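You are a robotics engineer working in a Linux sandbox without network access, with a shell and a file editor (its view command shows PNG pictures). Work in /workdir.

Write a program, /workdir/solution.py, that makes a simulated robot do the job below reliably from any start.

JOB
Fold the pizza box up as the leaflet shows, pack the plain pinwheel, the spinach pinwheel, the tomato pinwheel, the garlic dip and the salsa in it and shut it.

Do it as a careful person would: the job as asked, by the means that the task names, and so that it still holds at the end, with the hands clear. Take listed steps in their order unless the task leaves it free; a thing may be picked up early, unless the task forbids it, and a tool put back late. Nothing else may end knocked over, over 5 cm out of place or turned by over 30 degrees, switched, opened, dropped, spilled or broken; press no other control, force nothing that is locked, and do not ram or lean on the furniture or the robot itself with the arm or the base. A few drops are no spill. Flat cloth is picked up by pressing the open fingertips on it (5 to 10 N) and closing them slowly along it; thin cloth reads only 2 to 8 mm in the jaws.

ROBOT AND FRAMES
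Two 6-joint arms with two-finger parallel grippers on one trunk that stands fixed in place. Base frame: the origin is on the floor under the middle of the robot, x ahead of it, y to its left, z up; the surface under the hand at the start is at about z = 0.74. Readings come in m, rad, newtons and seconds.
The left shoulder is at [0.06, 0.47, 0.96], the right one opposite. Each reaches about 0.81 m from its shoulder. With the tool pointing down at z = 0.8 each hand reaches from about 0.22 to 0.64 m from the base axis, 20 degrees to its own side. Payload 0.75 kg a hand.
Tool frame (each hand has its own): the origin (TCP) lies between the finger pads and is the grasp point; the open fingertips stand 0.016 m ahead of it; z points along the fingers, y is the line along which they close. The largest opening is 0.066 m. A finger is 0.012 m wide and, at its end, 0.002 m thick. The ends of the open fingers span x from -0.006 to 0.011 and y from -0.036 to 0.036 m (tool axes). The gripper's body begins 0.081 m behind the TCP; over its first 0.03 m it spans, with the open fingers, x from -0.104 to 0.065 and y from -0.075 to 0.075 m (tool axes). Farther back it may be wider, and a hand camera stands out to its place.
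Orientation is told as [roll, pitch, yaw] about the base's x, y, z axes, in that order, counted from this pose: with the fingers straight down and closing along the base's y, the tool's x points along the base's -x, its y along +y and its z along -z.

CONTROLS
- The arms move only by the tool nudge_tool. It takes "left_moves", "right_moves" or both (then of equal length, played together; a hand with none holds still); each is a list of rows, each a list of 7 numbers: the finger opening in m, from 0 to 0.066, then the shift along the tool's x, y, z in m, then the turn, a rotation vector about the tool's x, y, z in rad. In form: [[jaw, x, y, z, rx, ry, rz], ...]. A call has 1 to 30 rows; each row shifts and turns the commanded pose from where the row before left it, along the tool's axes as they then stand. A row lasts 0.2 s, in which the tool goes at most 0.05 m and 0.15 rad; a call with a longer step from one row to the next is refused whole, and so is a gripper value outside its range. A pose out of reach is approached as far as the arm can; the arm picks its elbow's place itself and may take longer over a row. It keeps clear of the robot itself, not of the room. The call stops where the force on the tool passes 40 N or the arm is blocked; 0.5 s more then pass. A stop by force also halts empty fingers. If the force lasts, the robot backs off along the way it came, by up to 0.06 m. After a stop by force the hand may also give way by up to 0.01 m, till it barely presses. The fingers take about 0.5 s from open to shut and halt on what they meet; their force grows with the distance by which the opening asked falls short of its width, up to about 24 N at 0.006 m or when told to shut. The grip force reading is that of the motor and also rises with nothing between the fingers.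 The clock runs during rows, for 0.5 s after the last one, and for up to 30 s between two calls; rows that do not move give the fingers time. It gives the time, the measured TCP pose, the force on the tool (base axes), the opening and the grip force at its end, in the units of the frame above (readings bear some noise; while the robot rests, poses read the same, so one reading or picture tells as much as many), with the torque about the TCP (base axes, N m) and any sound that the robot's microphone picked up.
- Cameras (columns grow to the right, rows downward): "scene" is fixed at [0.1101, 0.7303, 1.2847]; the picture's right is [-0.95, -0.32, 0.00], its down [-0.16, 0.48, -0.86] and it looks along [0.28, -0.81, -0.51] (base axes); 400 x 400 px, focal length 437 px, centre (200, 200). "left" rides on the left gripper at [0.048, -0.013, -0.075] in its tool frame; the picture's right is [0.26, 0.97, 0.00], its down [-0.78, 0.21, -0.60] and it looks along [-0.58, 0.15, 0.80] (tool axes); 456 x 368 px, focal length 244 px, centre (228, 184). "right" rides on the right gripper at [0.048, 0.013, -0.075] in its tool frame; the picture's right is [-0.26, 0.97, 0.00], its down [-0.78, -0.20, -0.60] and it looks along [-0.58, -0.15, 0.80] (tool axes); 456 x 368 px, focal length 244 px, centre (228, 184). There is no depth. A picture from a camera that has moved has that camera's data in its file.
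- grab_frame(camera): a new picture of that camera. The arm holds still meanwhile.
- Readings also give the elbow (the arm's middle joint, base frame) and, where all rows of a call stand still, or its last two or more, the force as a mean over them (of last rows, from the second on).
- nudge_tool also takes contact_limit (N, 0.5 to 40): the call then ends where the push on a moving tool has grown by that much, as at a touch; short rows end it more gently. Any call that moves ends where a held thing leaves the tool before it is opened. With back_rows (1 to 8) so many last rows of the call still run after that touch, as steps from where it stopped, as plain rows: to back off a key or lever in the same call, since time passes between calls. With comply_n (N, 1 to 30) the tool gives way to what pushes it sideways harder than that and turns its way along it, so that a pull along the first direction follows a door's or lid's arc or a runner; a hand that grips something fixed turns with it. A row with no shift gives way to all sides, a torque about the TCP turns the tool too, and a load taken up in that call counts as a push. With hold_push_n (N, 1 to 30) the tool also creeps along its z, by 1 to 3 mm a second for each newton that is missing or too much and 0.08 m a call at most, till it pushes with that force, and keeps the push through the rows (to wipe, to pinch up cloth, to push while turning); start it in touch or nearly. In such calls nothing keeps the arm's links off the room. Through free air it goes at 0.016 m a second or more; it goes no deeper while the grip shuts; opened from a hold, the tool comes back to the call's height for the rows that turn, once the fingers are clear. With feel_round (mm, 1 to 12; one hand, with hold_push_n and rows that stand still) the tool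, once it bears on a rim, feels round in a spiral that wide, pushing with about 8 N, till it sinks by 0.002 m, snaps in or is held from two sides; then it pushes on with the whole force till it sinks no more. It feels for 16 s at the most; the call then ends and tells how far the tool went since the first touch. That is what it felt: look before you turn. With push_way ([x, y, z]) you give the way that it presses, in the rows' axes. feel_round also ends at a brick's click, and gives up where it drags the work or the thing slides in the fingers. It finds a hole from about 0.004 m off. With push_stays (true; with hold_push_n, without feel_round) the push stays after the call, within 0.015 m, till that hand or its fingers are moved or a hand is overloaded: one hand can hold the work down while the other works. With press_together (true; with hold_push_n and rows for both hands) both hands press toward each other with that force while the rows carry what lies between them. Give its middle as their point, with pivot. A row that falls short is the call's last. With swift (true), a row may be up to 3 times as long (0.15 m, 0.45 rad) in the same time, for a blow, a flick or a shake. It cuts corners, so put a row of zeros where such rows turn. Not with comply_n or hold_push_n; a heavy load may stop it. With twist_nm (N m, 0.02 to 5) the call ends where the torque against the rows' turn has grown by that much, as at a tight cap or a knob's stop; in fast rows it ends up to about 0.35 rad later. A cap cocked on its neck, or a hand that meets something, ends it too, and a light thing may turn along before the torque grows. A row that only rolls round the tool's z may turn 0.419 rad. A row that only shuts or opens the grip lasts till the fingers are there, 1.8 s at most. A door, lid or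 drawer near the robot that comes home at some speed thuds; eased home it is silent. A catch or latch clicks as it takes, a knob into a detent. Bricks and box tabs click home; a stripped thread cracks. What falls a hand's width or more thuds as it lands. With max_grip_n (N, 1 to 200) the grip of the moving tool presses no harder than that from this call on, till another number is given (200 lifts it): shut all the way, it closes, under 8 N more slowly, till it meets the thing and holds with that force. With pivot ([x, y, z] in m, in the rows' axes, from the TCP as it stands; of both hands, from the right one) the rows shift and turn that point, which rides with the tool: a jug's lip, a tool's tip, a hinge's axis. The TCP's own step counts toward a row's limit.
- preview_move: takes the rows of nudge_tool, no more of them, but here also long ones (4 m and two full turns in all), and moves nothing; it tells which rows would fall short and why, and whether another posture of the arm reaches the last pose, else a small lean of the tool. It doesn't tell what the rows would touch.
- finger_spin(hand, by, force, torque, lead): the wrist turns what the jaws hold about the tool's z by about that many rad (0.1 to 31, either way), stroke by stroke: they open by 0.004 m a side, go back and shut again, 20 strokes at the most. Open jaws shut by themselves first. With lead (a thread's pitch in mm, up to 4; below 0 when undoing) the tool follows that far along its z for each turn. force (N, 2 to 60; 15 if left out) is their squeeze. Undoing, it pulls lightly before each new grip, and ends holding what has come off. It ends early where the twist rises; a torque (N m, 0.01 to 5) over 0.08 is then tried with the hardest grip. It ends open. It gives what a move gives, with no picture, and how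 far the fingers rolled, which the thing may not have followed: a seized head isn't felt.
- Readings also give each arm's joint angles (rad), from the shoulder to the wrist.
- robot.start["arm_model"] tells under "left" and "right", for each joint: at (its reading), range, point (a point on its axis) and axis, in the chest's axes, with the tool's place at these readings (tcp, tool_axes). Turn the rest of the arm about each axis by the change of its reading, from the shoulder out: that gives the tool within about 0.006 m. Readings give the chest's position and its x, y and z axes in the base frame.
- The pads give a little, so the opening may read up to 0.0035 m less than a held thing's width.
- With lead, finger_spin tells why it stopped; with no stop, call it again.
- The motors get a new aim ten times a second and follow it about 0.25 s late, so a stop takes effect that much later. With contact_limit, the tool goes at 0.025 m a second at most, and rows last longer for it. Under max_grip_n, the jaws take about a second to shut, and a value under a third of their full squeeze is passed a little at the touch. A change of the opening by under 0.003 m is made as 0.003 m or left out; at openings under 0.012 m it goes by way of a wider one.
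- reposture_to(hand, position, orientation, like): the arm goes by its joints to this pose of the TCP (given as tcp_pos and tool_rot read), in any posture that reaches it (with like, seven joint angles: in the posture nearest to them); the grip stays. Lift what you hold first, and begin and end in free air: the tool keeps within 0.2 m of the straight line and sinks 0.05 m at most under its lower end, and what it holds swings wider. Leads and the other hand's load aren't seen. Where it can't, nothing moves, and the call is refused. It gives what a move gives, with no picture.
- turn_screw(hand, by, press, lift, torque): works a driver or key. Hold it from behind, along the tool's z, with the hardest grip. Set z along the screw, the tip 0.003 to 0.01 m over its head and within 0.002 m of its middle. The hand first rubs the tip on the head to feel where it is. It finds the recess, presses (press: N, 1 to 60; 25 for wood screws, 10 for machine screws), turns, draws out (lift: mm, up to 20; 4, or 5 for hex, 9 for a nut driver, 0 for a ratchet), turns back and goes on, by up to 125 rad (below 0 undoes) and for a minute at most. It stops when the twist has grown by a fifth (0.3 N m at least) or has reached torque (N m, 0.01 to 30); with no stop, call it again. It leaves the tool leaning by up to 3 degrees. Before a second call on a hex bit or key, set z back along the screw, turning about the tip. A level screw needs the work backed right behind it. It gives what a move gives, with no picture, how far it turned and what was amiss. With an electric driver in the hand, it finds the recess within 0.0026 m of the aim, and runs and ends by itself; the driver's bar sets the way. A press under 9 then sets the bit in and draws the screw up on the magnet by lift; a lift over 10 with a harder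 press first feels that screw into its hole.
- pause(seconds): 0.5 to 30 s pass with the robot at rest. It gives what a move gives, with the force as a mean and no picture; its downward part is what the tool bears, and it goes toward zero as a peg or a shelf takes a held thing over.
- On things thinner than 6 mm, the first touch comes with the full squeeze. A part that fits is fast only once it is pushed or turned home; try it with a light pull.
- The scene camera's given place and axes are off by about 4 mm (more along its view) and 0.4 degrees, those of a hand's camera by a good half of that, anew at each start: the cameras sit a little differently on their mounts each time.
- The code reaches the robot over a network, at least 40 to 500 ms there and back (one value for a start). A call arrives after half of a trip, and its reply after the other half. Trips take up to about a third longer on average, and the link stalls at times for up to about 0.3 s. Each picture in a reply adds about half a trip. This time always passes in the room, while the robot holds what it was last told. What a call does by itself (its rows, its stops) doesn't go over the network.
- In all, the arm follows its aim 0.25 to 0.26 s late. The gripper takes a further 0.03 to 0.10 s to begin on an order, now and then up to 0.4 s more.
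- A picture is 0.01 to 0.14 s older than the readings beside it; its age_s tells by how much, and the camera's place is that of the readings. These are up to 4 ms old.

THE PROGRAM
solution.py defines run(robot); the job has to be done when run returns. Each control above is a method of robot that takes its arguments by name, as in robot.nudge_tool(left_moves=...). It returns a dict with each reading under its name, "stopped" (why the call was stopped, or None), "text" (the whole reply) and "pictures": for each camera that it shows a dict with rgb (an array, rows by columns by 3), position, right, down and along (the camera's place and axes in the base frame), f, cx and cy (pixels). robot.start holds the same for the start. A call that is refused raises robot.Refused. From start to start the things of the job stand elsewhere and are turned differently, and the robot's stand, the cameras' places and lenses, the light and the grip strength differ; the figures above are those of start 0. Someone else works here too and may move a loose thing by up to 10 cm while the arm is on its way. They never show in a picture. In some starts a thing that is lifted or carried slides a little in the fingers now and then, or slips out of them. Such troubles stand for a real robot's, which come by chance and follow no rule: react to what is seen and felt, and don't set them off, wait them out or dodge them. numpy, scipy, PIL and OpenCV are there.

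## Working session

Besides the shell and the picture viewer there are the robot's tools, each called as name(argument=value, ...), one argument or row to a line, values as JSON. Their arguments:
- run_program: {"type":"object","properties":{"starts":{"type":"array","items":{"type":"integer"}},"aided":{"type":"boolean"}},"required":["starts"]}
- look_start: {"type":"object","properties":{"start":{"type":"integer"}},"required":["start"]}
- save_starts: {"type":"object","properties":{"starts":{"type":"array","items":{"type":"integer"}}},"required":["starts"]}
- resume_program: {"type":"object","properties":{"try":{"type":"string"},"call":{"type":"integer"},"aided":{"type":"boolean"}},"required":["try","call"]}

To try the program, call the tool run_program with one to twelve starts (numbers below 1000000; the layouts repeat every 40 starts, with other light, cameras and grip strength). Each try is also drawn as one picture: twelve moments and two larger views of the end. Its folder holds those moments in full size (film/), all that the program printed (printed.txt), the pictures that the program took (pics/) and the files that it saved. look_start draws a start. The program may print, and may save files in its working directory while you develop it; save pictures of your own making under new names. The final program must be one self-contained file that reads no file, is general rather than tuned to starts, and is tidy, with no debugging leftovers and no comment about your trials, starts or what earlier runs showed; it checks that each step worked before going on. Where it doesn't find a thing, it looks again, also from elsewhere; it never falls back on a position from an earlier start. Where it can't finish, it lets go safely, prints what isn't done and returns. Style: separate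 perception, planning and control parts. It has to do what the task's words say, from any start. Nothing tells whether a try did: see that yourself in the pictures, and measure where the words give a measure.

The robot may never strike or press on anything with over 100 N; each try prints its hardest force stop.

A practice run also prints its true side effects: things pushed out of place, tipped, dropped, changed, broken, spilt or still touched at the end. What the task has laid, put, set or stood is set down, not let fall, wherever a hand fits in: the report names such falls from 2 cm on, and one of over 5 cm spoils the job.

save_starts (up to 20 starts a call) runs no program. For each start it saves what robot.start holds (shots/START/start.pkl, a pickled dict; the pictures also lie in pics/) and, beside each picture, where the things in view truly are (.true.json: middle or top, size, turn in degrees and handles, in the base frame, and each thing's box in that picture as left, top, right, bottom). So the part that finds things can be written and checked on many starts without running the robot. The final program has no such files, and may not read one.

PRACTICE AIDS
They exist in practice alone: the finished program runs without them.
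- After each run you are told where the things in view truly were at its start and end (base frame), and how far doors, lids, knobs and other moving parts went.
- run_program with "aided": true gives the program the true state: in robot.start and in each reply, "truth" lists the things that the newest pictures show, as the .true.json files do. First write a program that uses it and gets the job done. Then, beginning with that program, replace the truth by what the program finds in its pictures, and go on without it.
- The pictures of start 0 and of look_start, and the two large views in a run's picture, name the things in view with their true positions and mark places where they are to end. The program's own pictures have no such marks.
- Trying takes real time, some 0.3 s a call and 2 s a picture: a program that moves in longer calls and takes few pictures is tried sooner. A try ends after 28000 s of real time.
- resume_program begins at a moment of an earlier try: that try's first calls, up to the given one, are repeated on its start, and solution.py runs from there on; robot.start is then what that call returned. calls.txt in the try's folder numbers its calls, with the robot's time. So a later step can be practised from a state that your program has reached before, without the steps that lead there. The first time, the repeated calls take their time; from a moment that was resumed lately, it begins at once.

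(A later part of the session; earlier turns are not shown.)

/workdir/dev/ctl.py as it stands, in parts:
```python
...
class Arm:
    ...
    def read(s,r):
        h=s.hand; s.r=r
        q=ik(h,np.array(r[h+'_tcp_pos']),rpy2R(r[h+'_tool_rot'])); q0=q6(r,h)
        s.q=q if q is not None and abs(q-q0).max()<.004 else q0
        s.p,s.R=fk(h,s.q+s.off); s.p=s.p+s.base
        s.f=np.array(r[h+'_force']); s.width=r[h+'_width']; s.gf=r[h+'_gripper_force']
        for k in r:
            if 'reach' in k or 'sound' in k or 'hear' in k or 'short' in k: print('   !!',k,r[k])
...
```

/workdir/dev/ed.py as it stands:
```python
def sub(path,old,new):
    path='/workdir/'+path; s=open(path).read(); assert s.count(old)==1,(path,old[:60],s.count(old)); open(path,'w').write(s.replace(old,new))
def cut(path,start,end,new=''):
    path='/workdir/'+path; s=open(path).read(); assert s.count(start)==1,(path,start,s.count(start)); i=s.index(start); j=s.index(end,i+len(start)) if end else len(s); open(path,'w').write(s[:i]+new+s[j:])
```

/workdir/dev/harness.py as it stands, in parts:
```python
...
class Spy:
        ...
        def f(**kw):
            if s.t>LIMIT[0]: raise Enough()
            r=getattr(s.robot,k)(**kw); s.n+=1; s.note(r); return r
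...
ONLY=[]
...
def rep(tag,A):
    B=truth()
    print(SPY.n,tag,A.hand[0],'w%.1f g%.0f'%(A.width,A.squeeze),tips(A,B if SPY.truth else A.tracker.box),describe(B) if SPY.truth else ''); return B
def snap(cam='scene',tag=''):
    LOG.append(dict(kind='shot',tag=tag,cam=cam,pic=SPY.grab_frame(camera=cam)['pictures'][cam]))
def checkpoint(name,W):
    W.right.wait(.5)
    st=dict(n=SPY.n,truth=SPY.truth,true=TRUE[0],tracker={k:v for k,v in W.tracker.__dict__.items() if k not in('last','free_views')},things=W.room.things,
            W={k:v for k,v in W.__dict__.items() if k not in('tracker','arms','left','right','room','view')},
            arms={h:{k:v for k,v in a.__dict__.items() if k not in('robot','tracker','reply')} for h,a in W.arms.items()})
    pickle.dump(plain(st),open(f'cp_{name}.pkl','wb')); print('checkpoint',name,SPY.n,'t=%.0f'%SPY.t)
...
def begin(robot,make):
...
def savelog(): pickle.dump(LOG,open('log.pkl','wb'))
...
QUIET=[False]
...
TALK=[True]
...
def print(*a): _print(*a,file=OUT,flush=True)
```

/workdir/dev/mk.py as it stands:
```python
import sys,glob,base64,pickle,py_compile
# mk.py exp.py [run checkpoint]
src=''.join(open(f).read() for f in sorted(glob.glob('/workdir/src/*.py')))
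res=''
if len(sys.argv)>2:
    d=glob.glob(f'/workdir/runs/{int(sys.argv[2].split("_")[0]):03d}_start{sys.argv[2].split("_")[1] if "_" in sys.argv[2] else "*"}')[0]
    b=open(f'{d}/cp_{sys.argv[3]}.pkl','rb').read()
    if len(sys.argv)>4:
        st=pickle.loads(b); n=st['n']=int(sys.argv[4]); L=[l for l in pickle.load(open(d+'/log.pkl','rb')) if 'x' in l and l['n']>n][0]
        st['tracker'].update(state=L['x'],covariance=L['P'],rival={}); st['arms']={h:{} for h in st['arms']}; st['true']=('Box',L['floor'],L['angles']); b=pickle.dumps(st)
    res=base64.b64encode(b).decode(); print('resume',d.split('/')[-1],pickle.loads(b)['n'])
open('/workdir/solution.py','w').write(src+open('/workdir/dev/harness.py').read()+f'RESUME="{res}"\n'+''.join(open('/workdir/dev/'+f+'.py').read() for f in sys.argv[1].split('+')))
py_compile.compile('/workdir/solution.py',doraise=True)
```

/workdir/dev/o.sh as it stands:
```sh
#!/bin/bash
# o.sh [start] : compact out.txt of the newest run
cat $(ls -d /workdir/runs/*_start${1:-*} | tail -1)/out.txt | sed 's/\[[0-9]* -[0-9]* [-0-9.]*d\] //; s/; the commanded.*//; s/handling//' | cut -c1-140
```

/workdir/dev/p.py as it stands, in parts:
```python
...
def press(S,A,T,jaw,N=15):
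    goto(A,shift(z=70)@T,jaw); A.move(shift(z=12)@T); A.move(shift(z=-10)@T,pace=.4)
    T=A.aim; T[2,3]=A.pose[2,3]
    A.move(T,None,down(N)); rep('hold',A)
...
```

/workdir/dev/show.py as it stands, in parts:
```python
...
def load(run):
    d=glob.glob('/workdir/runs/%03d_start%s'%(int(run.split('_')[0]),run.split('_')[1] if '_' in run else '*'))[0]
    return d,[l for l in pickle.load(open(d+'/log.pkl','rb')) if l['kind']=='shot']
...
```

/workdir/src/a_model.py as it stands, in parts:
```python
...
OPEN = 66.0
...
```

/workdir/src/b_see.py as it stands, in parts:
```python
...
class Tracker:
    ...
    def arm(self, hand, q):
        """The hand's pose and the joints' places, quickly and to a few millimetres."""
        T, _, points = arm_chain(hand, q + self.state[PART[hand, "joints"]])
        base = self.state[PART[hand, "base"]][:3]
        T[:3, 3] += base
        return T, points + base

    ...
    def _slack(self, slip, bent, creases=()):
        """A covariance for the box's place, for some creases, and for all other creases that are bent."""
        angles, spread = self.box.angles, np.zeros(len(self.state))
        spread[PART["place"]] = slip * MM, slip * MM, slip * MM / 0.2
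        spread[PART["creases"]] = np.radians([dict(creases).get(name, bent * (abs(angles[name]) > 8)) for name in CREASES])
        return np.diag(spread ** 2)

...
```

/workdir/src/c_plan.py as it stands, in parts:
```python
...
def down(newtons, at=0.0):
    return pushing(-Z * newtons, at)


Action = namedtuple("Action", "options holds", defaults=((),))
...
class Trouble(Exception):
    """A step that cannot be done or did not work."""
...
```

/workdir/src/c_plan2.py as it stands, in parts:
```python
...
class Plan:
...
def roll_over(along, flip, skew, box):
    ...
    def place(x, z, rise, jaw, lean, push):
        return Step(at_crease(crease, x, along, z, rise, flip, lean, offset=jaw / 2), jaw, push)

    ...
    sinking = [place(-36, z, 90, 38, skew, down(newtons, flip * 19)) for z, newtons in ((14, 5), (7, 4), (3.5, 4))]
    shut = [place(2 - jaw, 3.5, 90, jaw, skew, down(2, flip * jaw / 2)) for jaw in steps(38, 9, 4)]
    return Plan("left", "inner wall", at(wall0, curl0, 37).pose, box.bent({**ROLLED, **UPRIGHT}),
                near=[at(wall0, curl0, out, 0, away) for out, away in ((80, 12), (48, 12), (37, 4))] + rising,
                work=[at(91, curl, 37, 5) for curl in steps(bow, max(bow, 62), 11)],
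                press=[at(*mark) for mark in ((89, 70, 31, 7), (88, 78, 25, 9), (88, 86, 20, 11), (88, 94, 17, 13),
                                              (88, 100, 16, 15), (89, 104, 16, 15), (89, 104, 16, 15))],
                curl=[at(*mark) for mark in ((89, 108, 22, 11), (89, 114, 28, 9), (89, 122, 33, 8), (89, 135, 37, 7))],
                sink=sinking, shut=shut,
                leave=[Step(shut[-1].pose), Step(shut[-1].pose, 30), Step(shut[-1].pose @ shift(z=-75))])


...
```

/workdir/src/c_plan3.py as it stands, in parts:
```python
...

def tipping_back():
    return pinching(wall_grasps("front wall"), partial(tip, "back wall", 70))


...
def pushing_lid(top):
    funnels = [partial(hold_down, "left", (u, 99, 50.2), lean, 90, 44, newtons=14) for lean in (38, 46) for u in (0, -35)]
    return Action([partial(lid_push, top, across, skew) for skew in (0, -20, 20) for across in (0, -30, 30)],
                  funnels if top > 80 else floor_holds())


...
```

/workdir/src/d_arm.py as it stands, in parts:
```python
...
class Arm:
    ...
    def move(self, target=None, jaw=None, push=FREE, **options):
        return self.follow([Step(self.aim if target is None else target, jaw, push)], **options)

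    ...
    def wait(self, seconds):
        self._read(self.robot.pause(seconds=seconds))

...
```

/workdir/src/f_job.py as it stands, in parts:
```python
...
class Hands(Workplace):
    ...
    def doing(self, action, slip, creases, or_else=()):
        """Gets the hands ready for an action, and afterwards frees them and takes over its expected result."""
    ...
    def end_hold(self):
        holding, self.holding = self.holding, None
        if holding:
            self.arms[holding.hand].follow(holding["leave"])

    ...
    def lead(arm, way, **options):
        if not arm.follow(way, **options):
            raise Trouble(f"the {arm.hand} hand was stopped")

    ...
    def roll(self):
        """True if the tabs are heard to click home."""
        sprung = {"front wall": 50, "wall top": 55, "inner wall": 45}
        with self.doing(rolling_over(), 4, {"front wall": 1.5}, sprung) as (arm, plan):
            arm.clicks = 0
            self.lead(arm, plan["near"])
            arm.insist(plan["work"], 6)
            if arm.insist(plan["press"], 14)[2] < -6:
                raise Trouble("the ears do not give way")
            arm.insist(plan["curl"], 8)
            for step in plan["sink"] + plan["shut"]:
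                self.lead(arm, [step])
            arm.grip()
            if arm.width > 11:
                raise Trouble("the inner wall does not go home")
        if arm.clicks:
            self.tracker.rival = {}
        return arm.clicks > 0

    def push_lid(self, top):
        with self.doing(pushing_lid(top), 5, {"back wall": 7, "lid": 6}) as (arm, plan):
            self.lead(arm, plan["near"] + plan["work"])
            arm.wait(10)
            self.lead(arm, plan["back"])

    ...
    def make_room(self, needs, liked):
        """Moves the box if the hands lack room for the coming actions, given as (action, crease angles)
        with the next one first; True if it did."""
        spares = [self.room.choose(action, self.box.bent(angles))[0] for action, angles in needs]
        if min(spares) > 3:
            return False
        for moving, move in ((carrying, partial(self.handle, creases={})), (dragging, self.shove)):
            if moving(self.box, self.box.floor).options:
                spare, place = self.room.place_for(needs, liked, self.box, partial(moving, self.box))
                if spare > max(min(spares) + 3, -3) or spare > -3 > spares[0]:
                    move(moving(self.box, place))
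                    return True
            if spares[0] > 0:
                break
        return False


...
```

resume_program(
  try="050_start0",
  call=241,
  aided=true,
)

```text
start 0: the program ran to its end; ended at 660 s after 56 calls; force stops 0; side effects: none; picture: runs/053_start0/film.png
truly, at the start (base frame, m): pizza box middle [0.331, -0.102, 0.741], turned -175.0 degrees; plain pinwheel middle [0.568, 0.243, 0.754], turned -93.0 degrees; pizza box inside top [0.331, -0.103, 0.743], turned -175.0 degrees; spinach pinwheel middle [0.483, 0.247, 0.754], turned -23.0 degrees; tomato pinwheel middle [0.399, 0.252, 0.754], turned 47.0 degrees; garlic dip middle [0.524, 0.163, 0.754], turned 87.0 degrees; salsa middle [0.434, 0.168, 0.754], turned 87.0 degrees; pizza box front wall middle [0.321, 0.024, 0.741], turned to -0.0 degrees (shut 90.0, open 0.0); pizza box right side middle [0.211, -0.111, 0.741], turned to 0.0 degrees (shut 90.0, open 0.0); pizza box right front ear middle [0.2, 0.016, 0.741], turned to -0.0 degrees (shut 90.0, open 0.0); pizza box wall top middle [0.319, 0.052, 0.741], turned to -0.0 degrees (shut 90.0, open 0.0); pizza box inner wall middle [0.317, 0.079, 0.741], turned to 0.0 degrees (shut 90.0, open 0.0); pizza box left side middle [0.452, -0.092, 0.741], turned to 0.0 degrees (shut 90.0, open 0.0); pizza box left front ear middle [0.442, 0.035, 0.741], turned to -0.0 degrees (shut 90.0, open 0.0); pizza box back wall middle [0.341, -0.228, 0.741], turned to -0.0 degrees (shut 90.0, open 0.0); pizza box right back ear middle [0.221, -0.237, 0.741], turned to 0.0 degrees (shut 90.0, open 0.0)
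truly, at the end (base frame, m): pizza box middle [0.394, -0.167, 0.742], turned -180.0 degrees; plain pinwheel middle [0.569, 0.244, 0.754], turned -93.0 degrees; pizza box inside top [0.394, -0.168, 0.743], turned -180.0 degrees; spinach pinwheel middle [0.484, 0.249, 0.754], turned -23.0 degrees; tomato pinwheel middle [0.399, 0.253, 0.754], turned 47.0 degrees; garlic dip middle [0.524, 0.164, 0.754], turned 87.0 degrees; salsa middle [0.434, 0.169, 0.754], turned 87.0 degrees; pizza box wall top middle [0.394, -0.068, 0.791], turned to 80.8 degrees (shut 90.0, open 0.0); pizza box right front ear middle [0.326, -0.068, 0.767], turned to 89.6 degrees (shut 90.0, open 0.0); pizza box inner wall middle [0.394, -0.072, 0.767], turned to 98.2 degrees (shut 90.0, open 0.0); pizza box front wall middle [0.394, -0.065, 0.766], turned to 89.5 degrees (shut 90.0, open 0.0); pizza box left side middle [0.491, -0.167, 0.766], turned to 88.9 degrees (shut 90.0, open 0.0); pizza box left front ear middle [0.461, -0.068, 0.767], turned to 89.6 degrees (shut 90.0, open 0.0); pizza box left back ear middle [0.492, -0.292, 0.766], turned to -2.5 degrees (shut 90.0, open 0.0); pizza box right side middle [0.297, -0.167, 0.766], turned to 88.9 degrees (shut 90.0, open 0.0); pizza box back wall middle [0.394, -0.293, 0.741], turned to -0.0 degrees (shut 90.0, open 0.0)
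truly, parts that move: pizza box front wall turns from 90 (shut) to 0 (open) degrees: -0 at the start, -0 to 93.4 on the way, 89.5 at the end; pizza box right side turns from 90 (shut) to 0 (open) degrees: 0 at the start, 0 to 91.8 on the way, 88.9 at the end; pizza box right front ear turns from 90 (shut) to 0 (open) degrees: -0 at the start, -0 to 108.9 on the way, 89.6 at the end; pizza box wall top turns from 90 (shut) to 0 (open) degrees: -0 at the start, -0 to 97.3 on the way, 80.8 at the end; pizza box inner wall turns from 90 (shut) to 0 (open) degrees: 0 at the start, 0 to 102.2 on the way, 98.2 at the end; pizza box left side turns from 90 (shut) to 0 (open) degrees: 0 at the start, 0 to 91.7 on the way, 88.9 at the end; pizza box left front ear turns from 90 (shut) to 0 (open) degrees: -0 at the start, -0 to 106.7 on the way, 89.6 at the end; pizza box back wall turns from 90 (shut) to 0 (open) degrees: -0 at the start, -1.1 to 2 on the way, -0 at the end
```

```bash
cd /workdir; dev/o.sh
```

```text
242 == roll_over[40, -1, 15] hold_down[(30, -35, 1.3), 34, -90, 66.0] spare 11 t=590 FW=32 FS=79 FFE=77 NS=81 NFE=80
   STOP 271 stopped in row 1 (left hand): the held thing left the tool
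   STOP 273 stopped in row 1 (left hand): the held thing left the tool
   STOP 279 stopped in row 1 (left hand): the held thing left the tool
280 shut w9.4 g3 (-42 99 5.1) (-42 108 5.1) 89.6 79.4 100.9 tab v95.08 z1.42 ears 89.6 89.6 0
281 grip w8.6 g24 (-43 99 5.3) (-43 108 5.3) 89.6 79.8 100.7 tab v95.25 z1.37 ears 89.6 89.6 0
282 wait w8.3 g24 (-43 99 5.3) (-43 108 5.2) 89.6 79.8 100.7 tab v95.25 z1.37 ears 89.6 89.6 0
283 lift w8.3 g24 (-42 100 7.1) (-42 108 7.1) 89.6 79.8 100.7 tab v95.25 z1.37 ears 89.6 89.6 0
284 lift w8.6 g24 (-42 100 5.0) (-42 108 4.7) 89.6 79.5 101.0 tab v95.25 z1.40 ears 89.6 89.6 0
285 back w8.6 g24 (-42 99 5.6) (-42 108 5.5) 89.6 79.8 100.7 tab v95.25 z1.37 ears 89.6 89.6 0
286 turn w9.1 g24 (-42 99 5.5) (-42 108 4.6) 89.6 79.6 100.8 tab v95.16 z1.39 ears 89.6 89.6 0
   !! 287 heard click, click
287 turn- w9.1 g24 (-42 99 5.4) (-43 108 6.2) 90.5 80.2 100.2 tab v95.15 z1.22 ears 90.0 90.0 2
288 open w23.9 g0 (-42 97 5.6) (-43 121 8.0) 89.5 80.2 98.8 tab v93.93 z1.35 ears 89.6 89.6 2
291 top 0 w0.0 g18 (-42 110 52.9) 89.5 80.2 98.8 tab v93.93 z1.35 ears 89.6 89.6 2
292 top 8 w0.0 g19 (-42 110 51.9) 89.5 80.2 98.8 tab v93.93 z1.35 ears 89.6 89.6 2
293 top 16 w0.0 g18 (-55 127 19.1) 89.5 80.7 98.4 tab v94.00 z1.29 ears 89.6 89.6 2
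294 top 24 w0.0 g19 (-64 134 4.8) 89.5 80.8 98.2 tab v93.91 z1.28 ears 89.6 89.6 2
295 off w0.0 g19 (-38 116 57.5) 89.5 80.8 98.2 tab v93.91 z1.28 ears 89.6 89.6 2
```

```bash
cd /workdir && cat > tmp/e.py <<'EOF'
exec(open('/workdir/dev/ed.py').read())
P='src/c_plan2.py'; J='src/f_job.py'; C='src/c_plan3.py'
sub(P,'''                sink=sinking, shut=shut,
''','''                sink=sinking, shut=shut,
                rock=[place(-3.5, 3.5, 90 + lean, 0, skew, down(2)) for lean in (7, -5, 9, 0)],
''')
sub(J,'''                raise Trouble("the inner wall does not go home")
''','''                raise Trouble("the inner wall does not go home")
            for step in plan["rock"]:
                if not arm.clicks:
                    self.lead(arm, [step])
''')
sub(J,'''    def push_lid(''','''    def press(self, action):
        """True if something is heard to click home."""
        with self.doing(action, 2, {}) as (arm, plan):
            arm.clicks = 0
            self.lead(arm, plan["near"])
            arm.wait(1)
        return arm.clicks > 0

    def push_lid(''')
sub(J,'''> 170:
            return True''','''> 165:
            self.press(seating_tabs())
            return True''')
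sub(C,'''def tipping_back''','''def seating_tabs():
    return Action([partial(hold_down, "right", (u, 98, 52), 0, heading, OPEN, newtons=26) for u in (0, -30) for heading in (-90, 90)])


def tipping_back''')
EOF
python3 tmp/e.py && cat > dev/h8.py <<'EOF'
def shut_test(W):
    with W.doing(pushing_lid(84),5,{"back wall":7,"lid":6}) as (A,plan):
        W.lead(A,plan['near']); w=plan['work']
        for k in range(0,len(w),4): W.lead(A,w[k:k+4]); k>14 and snap()
        W.end_hold(); snap(); rep('free',A)
        for n in (5,10,18): A.move(plan['back'][0].pose,push=down(n)); rep('press %d'%n,A)
        A.wait(8); snap()
    snap(); rep('end',A)
def run(robot):
    W=begin(robot,Job); QUIET[0]=True; TALK[0]=False; LIMIT[0]=SPY.t+750; ONLY[:]=["FW","WT","IW"]
    def stage(name,f,*a):
        f(*a); snap(); rep('DONE '+name,W.right); checkpoint(name,W)
    try:
        W.tracker.covariance+=W.tracker._slack(2,3); snap()
        stage('c',W.roll_front_wall)
        TALK[0]=True; ONLY[:]=["FBE","NBE","BW","L","FWi","NWi","FL"]
        stage('d',W.turn_ears_in,'back'); stage('e',W.raise_lid_flaps); stage('f',W.raise_back_wall); shut_test(W)
    except (Trouble,Enough) as t: print('TROUBLE',repr(t))
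    finally: savelog()
EOF
python3 dev/mk.py h8 50_0 b 241
```

```text
resume 050_start0 241
```

resume_program(
  try="050_start0",
  call=241,
  aided=true,
)

```text
start 0: the program ran to its end; ended at 887 s after 147 calls; force stops 0; side effects: none; picture: runs/054_start0/film.png
truly, at the start (base frame, m): pizza box middle [0.331, -0.102, 0.741], turned -175.0 degrees; plain pinwheel middle [0.568, 0.243, 0.754], turned -93.0 degrees; pizza box inside top [0.331, -0.103, 0.743], turned -175.0 degrees; spinach pinwheel middle [0.483, 0.247, 0.754], turned -23.0 degrees; tomato pinwheel middle [0.399, 0.252, 0.754], turned 47.0 degrees; garlic dip middle [0.524, 0.163, 0.754], turned 87.0 degrees; salsa middle [0.434, 0.168, 0.754], turned 87.0 degrees; pizza box front wall middle [0.321, 0.024, 0.741], turned to -0.0 degrees (shut 90.0, open 0.0); pizza box right side middle [0.211, -0.111, 0.741], turned to 0.0 degrees (shut 90.0, open 0.0); pizza box right front ear middle [0.2, 0.016, 0.741], turned to -0.0 degrees (shut 90.0, open 0.0); pizza box wall top middle [0.319, 0.052, 0.741], turned to -0.0 degrees (shut 90.0, open 0.0); pizza box inner wall middle [0.317, 0.079, 0.741], turned to 0.0 degrees (shut 90.0, open 0.0); pizza box left side middle [0.452, -0.092, 0.741], turned to 0.0 degrees (shut 90.0, open 0.0); pizza box left front ear middle [0.442, 0.035, 0.741], turned to -0.0 degrees (shut 90.0, open 0.0); pizza box back wall middle [0.341, -0.228, 0.741], turned to -0.0 degrees (shut 90.0, open 0.0); pizza box right back ear middle [0.221, -0.237, 0.741], turned to 0.0 degrees (shut 90.0, open 0.0)
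truly, at the end (base frame, m): pizza box middle [0.382, -0.164, 0.742], turned 170.0 degrees; plain pinwheel middle [0.569, 0.244, 0.754], turned -93.0 degrees; pizza box inside top [0.381, -0.166, 0.743], turned 170.0 degrees; spinach pinwheel middle [0.484, 0.249, 0.754], turned -23.0 degrees; tomato pinwheel middle [0.399, 0.253, 0.754], turned 47.0 degrees; garlic dip middle [0.524, 0.164, 0.754], turned 87.0 degrees; salsa middle [0.434, 0.169, 0.754], turned 87.0 degrees; pizza box back wall middle [0.359, -0.288, 0.741], turned to -0.0 degrees (shut 90.0, open 0.0); pizza box left side middle [0.477, -0.181, 0.766], turned to 89.2 degrees (shut 90.0, open 0.0); pizza box left back ear middle [0.455, -0.305, 0.766], turned to -2.5 degrees (shut 90.0, open 0.0); pizza box right side middle [0.286, -0.147, 0.766], turned to 89.0 degrees (shut 90.0, open 0.0); pizza box right back ear middle [0.262, -0.27, 0.766], turned to -2.7 degrees (shut 90.0, open 0.0); pizza box wall top middle [0.399, -0.067, 0.791], turned to 79.9 degrees (shut 90.0, open 0.0); pizza box inner wall middle [0.398, -0.071, 0.768], turned to 99.1 degrees (shut 90.0, open 0.0); pizza box front wall middle [0.4, -0.064, 0.766], turned to 89.5 degrees (shut 90.0, open 0.0); pizza box left front ear middle [0.466, -0.079, 0.766], turned to 89.6 degrees (shut 90.0, open 0.0)
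truly, parts that move: pizza box front wall turns from 90 (shut) to 0 (open) degrees: -0 at the start, -0 to 93 on the way, 89.5 at the end; pizza box right side turns from 90 (shut) to 0 (open) degrees: 0 at the start, 0 to 90.2 on the way, 89 at the end; pizza box right front ear turns from 90 (shut) to 0 (open) degrees: -0 at the start, -0 to 106.7 on the way, 89.6 at the end; pizza box wall top turns from 90 (shut) to 0 (open) degrees: -0 at the start, -0 to 96.5 on the way, 79.9 at the end; pizza box inner wall turns from 90 (shut) to 0 (open) degrees: 0 at the start, 0 to 109.1 on the way, 99.1 at the end; pizza box left side turns from 90 (shut) to 0 (open) degrees: 0 at the start, 0 to 90 on the way, 89.2 at the end; pizza box left front ear turns from 90 (shut) to 0 (open) degrees: -0 at the start, -0 to 106.8 on the way, 89.6 at the end; pizza box back wall turns from 90 (shut) to 0 (open) degrees: -0 at the start, -0.1 to 0.1 on the way, -0 at the end
```

```bash
cd /workdir; dev/o.sh | head -90
```

```text
242 == [(far side, 27, 0, 1, 0, 84), slide]  spare 14 t=590 FW=32
251 == roll_over[15, -1, 27] hold_down[(30, -35, 1.3), 34, -90, 66.0] spare 12 t=607 FW=32
   STOP 279 stopped in row 1 (left hand): the held thing left the tool
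301 == hold_down[(0, 98, 52), 0, -90, 66.0]  spare 14 t=679 FW=90 WT=78 IW=102
310 DONE c r w66.0 g0 (40 117 183.3) (-26 117 181.9) FW=90 WT=80 IW=99
checkpoint c 311 t=703
311 == [(far back ear, 36, 4, 1, 90, None), bend]  spare 14 t=703 
314    . r w15.1 g0 (117 -113 56.0) (102 -113 56.2) FBE=-2 NBE=-3
turn the far back ear in: the fingers missed the card; trying again
321 == [(far back ear, 36, 4, 1, 90, None), bend]  spare 14 t=726 
324    . r w14.6 g0 (116 -110 54.0) (102 -111 54.2) FBE=-2 NBE=-3
turn the far back ear in: the fingers missed the card; trying again
330 == [(far back ear, 36, 4, 1, 90, None), bend]  spare 14 t=746 
333    . r w14.6 g0 (117 -111 55.0) (103 -112 55.0) FBE=-2 NBE=-3
turn the far back ear in: the fingers missed the card; trying again
338 == [(far back ear, 36, 4, 1, 90, None), bend]  spare 14 t=765 
341    . r w15.1 g0 (117 -111 53.9) (102 -111 53.8) FBE=-2 NBE=-3
turn the far back ear in: the fingers missed the card; trying again
350 == [(far back ear, 36, 4, 1, 90, None), bend]  spare 14 t=798 
353    . r w15.1 g0 (116 -113 56.2) (101 -113 56.3) FBE=-2 NBE=-3
turn the far back ear in: the fingers missed the card; trying again
360 == [(far back ear, 36, 4, 1, 90, None), bend]  spare 14 t=818 
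363    . r w15.1 g0 (117 -111 53.4) (101 -112 53.5) FBE=-2 NBE=-3
turn the far back ear in: the fingers missed the card; trying again
371 == [(far back ear, 36, 4, 1, 90, None), bend]  spare 14 t=849 
375    . r w15.1 g0 (117 -109 53.6) (102 -110 53.5) FBE=-2 NBE=-3
turn the far back ear in: the fingers missed the card; trying again
380 == [(far back ear, 36, 4, 1, 90, None), bend]  spare 14 t=871 
383    . r w15.1 g0 (117 -107 55.5) (102 -108 55.6) FBE=-2 NBE=-3
turn the far back ear in: the fingers missed the card; trying again
TROUBLE Trouble('turn the far back ear in')
```

```bash
cd /workdir && cat > dev/moves.py <<'EOF'
# moves.py run n0 n1 : moves and looks between two calls
import sys,glob,pickle,numpy as np
np.set_printoptions(precision=0,suppress=True,linewidth=170)
run=sys.argv[1]; d=glob.glob('/workdir/runs/%03d_start%s'%(int(run.split('_')[0]),run.split('_')[1] if '_' in run else '*'))[0]
k=-1
for l in pickle.load(open(d+'/log.pkl','rb')):
    k+=l['kind']=='shot'
    if int(sys.argv[2])<=l.get('n',-1)<=int(sys.argv[3]):
        if l['kind']=='shot': print(l['n'],'#%d'%k,l['tag'])
        else: print(l['n'],l['hand'][0],'rows',l['rows'],'err',l['err'],'f',np.array(l['f']),'q',np.degrees(l['q']))
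EOF
python3 dev/moves.py 54 296 324
```

```text
296 r rows 9 err [ 8.  7. 29.] f [-8. -4. -0.] q [ 24.  15. 106.  44.  46. -87.]
297 #6 r fits m365 s0.0 z3 err 3 6 1.1d WT=78+3~2 IW=102-3~2
298 r rows 5 err [10.  9. 30.] f [ 8.  2. -3.] q [ 26.  11. 116.  58.  39. -88.]
299 #7 r fits m346 s0.0 z0 err 3 6 1.1d WT=78+3~2 IW=102-3~2
300 r rows 7 err [12. 11. 32.] f [0. 1. 3.] q [ 25.  25. 121.  94.  43. -74.]
301 #8 r fits m258 s0.0 z0 err 3 6 1.1d WT=78+3~2 IW=102-3~2
304 l rows 42 err [-1. -0. -0.] f [5. 1. 3.] q [-12. -24. 110.   1.  91. -14.]
305 r rows 27 err [10.  9. 37.] f [ -9. -11.  -1.] q [ 49.  39.  59.  -1.  81. -26.]
306 #9 r fits m406 s0.0 z6 err 3 8 1.0d WT=78+3~2 IW=102-3~2 NFE=90-5~2
307 r rows 8 err [-1.  1.  2.] f [2. 2. 4.] q [ 49.  46.  66.  -0.  70. -26.]
309 r rows 6 err [ 9.  9. 39.] f [ 1. -0. -5.] q [ 49.  38.  56.  -1.  85. -26.]
312 r rows 16 err [ 8.  8. 25.] f [10.  4. -2.] q [ 20.  23.  93.   2.  65. -59.]
313 #11 r fits m539 s0.0 z1 err 4 7 0.7d NFE=90-6~2
314 r rows 6 err [ 8. 12. 25.] f [ 1. -0.  3.] q [ 21.  29.  98.   3.  54. -59.]
315 r rows 1 err [ 7. 12. 24.] f [1. 1. 2.] q [ 21.  30.  98.   3.  54. -59.]
316 r rows 1 err [ 7. 11. 24.] f [-1. -2.  2.] q [ 21.  30.  98.   3.  54. -59.]
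317 r rows 3 err [ 9.  8. 25.] f [-0.  1. -5.] q [ 20.  24.  95.   2.  61. -59.]
318 r rows 26 err [ 9. 12. 25.] f [ 4.  6. -2.] q [ 62.   7. 132. -65.  43. 103.]
319 #12 r fits m350 s0.0 z0 err 2 8 1.1d NFE=90-6~3
320 r rows 27 err [ 8.  7. 24.] f [ 5.  4. -2.] q [ 45.  -6. 138. -69.  24. -63.]
321 #13 r fits m648 s0.0 z2 err 3 8 0.9d NS=89-4~1 NFE=90-6~3
322 r rows 27 err [ 7.  8. 23.] f [-9. -2. -1.] q [ 20.  23.  93.   2.  65. -59.]
323 #14 r fits m483 s0.0 z2 err 4 7 0.8d NS=89-4~1 NFE=90-6~3
324 r rows 6 err [ 8. 14. 23.] f [-0. -0.  3.] q [ 21.  30.  97.   3.  54. -59.]
```

```bash
cd /workdir && wc -l src/*.py dev/*.py && cat src/d_arm.py
```

```text
   235 src/a_model.py
   533 src/b_see.py
   255 src/c_plan.py
   198 src/c_plan2.py
   101 src/c_plan3.py
   163 src/d_arm.py
   120 src/e_work.py
   263 src/f_job.py
    24 dev/bias.py
   101 dev/ctl.py
    20 dev/e1.py
    29 dev/e10.py
    32 dev/e11.py
    19 dev/e2.py
    23 dev/e3.py
    26 dev/e4.py
    27 dev/e5.py
    24 dev/e6.py
    33 dev/e7.py
    27 dev/e8.py
    27 dev/e9.py
     4 dev/ed.py
    12 dev/f1.py
    27 dev/f2.py
    25 dev/f3.py
    10 dev/f4.py
    19 dev/f5.py
    12 dev/f6.py
    14 dev/f7.py
     7 dev/f8.py
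    91 dev/flatfit.py
    19 dev/g1.py
     9 dev/h1.py
    11 dev/h2.py
     9 dev/h3.py
    19 dev/h4.py
    19 dev/h5.py
     9 dev/h6.py
    40 dev/h7.py
    19 dev/h8.py
   132 dev/harness.py
    45 dev/kin.py
    43 dev/lib.py
    13 dev/mk.py
    12 dev/mont.py
    10 dev/moves.py
    24 dev/outl.py
   127 dev/p.py
    14 dev/shots.py
    18 dev/show.py
    13 dev/two.py
  3106 total


# ======================================================================================
# CONTROL
# ======================================================================================

STIFFNESS = np.array([43, 265, 227, 10.4, 37, 10.4])     # of the joints' servos, N m per rad
ROW_SHIFT, ROW_TURN, ROWS = 0.049, 0.148, 30


def servo_lag(hand, q):
    """How far the joints come to rest off their command: by their load, and either way by friction."""
    load = gravity_torques(hand, q)
    sag = np.array([-0.6, 0, 0, 1, 1.3, -1.3]) + load * [0, 3.2, 3, 16, 12, 0]
    friction = np.array([6, 3, 8.5, 3, 3, 6]) + np.abs(load) * [0, 1.6, 0, 0, 0, 0]
    return sag * 1e-3, friction * 1e-3


class Arm:
    """Moves one hand along true poses, making up for the servos' lag and the readings' errors."""

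    def __init__(self, robot, hand, tracker):
        self.robot, self.hand, self.tracker, self.clicks = robot, hand, tracker, 0
        self._read(robot.start)
        self._start_afresh()
        self.jaw, self.lost = min(OPEN, self.width), False

    def _read(self, reply):
        self.reply = reply
        rough = np.delete(reply[self.hand + "_joint angles"], 2)
        fine = arm_joints(self.hand, read_pose(reply, self.hand), rough)
        self.q = fine if fine is not None and np.abs(fine - rough).max() < 0.004 else rough
        self.width = reply[self.hand + "_width"] / MM
        self.squeeze = reply[self.hand + "_gripper_force"]
        self.clicks += str(reply.get("heard")).count("click")

    def _start_afresh(self):
        self.aim_q, self.heading, self.push = self.q, np.zeros(6), FREE
        self.trim, self.anchored = np.zeros(6), False
        self.command = arm_chain(self.hand, self.q - servo_lag(self.hand, self.q)[0])[0] @ TIP_TO_TCP

    @property
    def pose(self):
        return self.tracker.hand_pose(self.hand, self.q)

    @property
    def aim(self):
        return self.tracker.hand_pose(self.hand, self.aim_q)

    def _rows_to(self, q, jaw, push):
        self.heading = np.clip(self.heading + (q - self.aim_q) / 0.001, -1, 1)
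        self.aim_q, self.jaw, self.push = q, jaw, push
        T, axes, points = arm_chain(self.hand, q)
        sag, friction = servo_lag(self.hand, q)
        torques = np.cross(axes, T[:3, 3] - points) @ push[0] + axes @ np.cross(T[:3, 1], push[1]) * MM
        lead = torques / STIFFNESS + friction * self.heading - sag + self.trim
        target = arm_chain(self.hand, q + lead)[0] @ TIP_TO_TCP
        whole = inverse(self.command) @ target
        count = np.ceil(max(np.linalg.norm(whole[:3, 3]) / ROW_SHIFT,
                            np.linalg.norm(rotation_vector(whole)) / ROW_TURN, 1e-9))
        rows = []
        for left in range(int(count), 0, -1):
            step = blend(np.eye(4), inverse(self.command) @ target, 1 / left)
            rows.append([float(v) for v in (np.clip(jaw, 0, OPEN) * MM, *step[:3, 3], *rotation_vector(step))])
            self.command = self.command @ step
        self.command = target
        return rows

    def _play(self, marks, **options):
        """Goes through marks of (joints, jaw, push); True if it got to the last one."""
        done, rows = 0, []
        while done < len(marks) or rows:
            while done < len(marks) and len(rows) < ROWS:
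                rows += [(done, row) for row in self._rows_to(*marks[done])]
                done += 1
            batch, rows = rows[:ROWS], rows[ROWS:]
            self._read(self.robot.nudge_tool(**{self.hand + "_moves": [row for _, row in batch]}, **options))
            why = self.reply["stopped"]
            if why or any("out of reach" in key for key in self.reply):
                self._start_afresh()
                row = re.search(r"row (\d+)", why or "")
                if not (row and "left the tool" in why):
                    return False
                self.lost = True
                done, rows = batch[min(int(row[1]), len(batch)) - 1][0], []
        return True

    def follow(self, way, pace=1.0, **options):
        """Goes straight from each step's pose to the next; `pace` 1 is 0.1 m or 25 degrees a second."""
        marks, start = [(self.aim_q, self.jaw, self.push)], self.aim
        for step in way:
            q, jaw, push = marks[-1]
            whole = inverse(start) @ step.pose
            length = max(np.linalg.norm(whole[:3, 3]) / 0.02, np.linalg.norm(rotation_vector(whole)) / 0.087)
            for k in steps(0, 1, pace / max(length, 1e-6)):
                q = self.tracker.joints_for(self.hand, blend(start, step.pose, k), q)
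                if q is None:
                    raise Trouble(f"the {self.hand} hand cannot reach")
                marks.append((q, jaw if step.jaw is None else jaw + k * (step.jaw - jaw),
                              push + k * (step.push - push)))
            start = step.pose
        return self._play(marks[1:], **options)

    def move(self, target=None, jaw=None, push=FREE, **options):
        return self.follow([Step(self.aim if target is None else target, jaw, push)], **options)

    def swing(self, postures, jaw=None):
        """Goes through free air by the joints, from each posture to the next."""
        marks, start = [], self.aim_q
        self.trim = np.zeros(6)
        for posture in postures:
            travel = np.abs(posture - start) @ [0.5, 0.5, 0.4, 0.2, 0.2, 0]
            for k in steps(0, 1, min(0.045 / max(travel, 1e-6), 0.11 / max(np.abs(posture - start).max(), 1e-6))):
                marks.append((start + k * (posture - start), self.jaw if jaw is None else jaw, FREE))
            start = posture
        return self._play(marks)

    def anchor(self):
        """In free air, gives the robot an absolute command, from which the rows can then be counted."""
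        if self.anchored:
            return
        try:
            self._read(self.robot.reposture_to(
                hand=self.hand, position=self.command[:3, 3].tolist(), like=list(self.reply[self.hand + "_joint angles"]),
                orientation=Rotation.from_matrix((self.command @ DOWN)[:3, :3]).as_euler("xyz").tolist()))
            self.anchored = True
        except self.robot.Refused:
            pass

    def settle(self, within=1.0):
        """In free air, coaxes the joints to their aims till the hand is that many millimetres off at most."""
        for _ in range(4):
            off = inverse(self.aim) @ self.pose
            if np.linalg.norm(off[:3, 3]) < within * MM and np.linalg.norm(rotation_vector(off)) < within * 0.008:
                return
            short = self.aim_q - self.q
            behind = np.abs(short) > 0.0008
            self.trim += np.where(behind & (short * self.heading > 0.5 * np.abs(short)), 0.8 * short, 0)
            self.heading = np.where(behind, np.sign(short), self.heading)
            self._play([(self.aim_q, self.jaw, FREE)])

    def insist(self, way, most):
        """Goes step by step, and adds the push that it takes to get to each, up to `most` newtons.
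        Tells how far it has fallen short of the last one, in millimetres."""
        extra = short = np.zeros(3)
        for step in way:
            if not self.follow([step._replace(push=step.push + pushing(extra))]):
                raise Trouble(f"the {self.hand} hand was stopped")
            T, axes, points = arm_chain(self.hand, self.q)
            levers, short = np.cross(axes, T[:3, 3] - points), (self.aim - self.pose)[:3, 3]
            extra = extra + 0.6 * np.linalg.solve(levers.T @ (levers / STIFFNESS[:, None]), short)
            extra *= min(1, most / np.linalg.norm(extra))
        return short / MM

    def grip(self, force=200, jaw=0.0):
        return self.move(jaw=jaw, push=self.push, max_grip_n=force)

    def wait(self, seconds):
        self._read(self.robot.pause(seconds=seconds))

    def sight(self):
        rgb = self.robot.grab_frame(camera=self.hand)["pictures"][self.hand]["rgb"]
        return self.tracker.sight(self.hand, self.q, self.heading, self.width, rgb)
```

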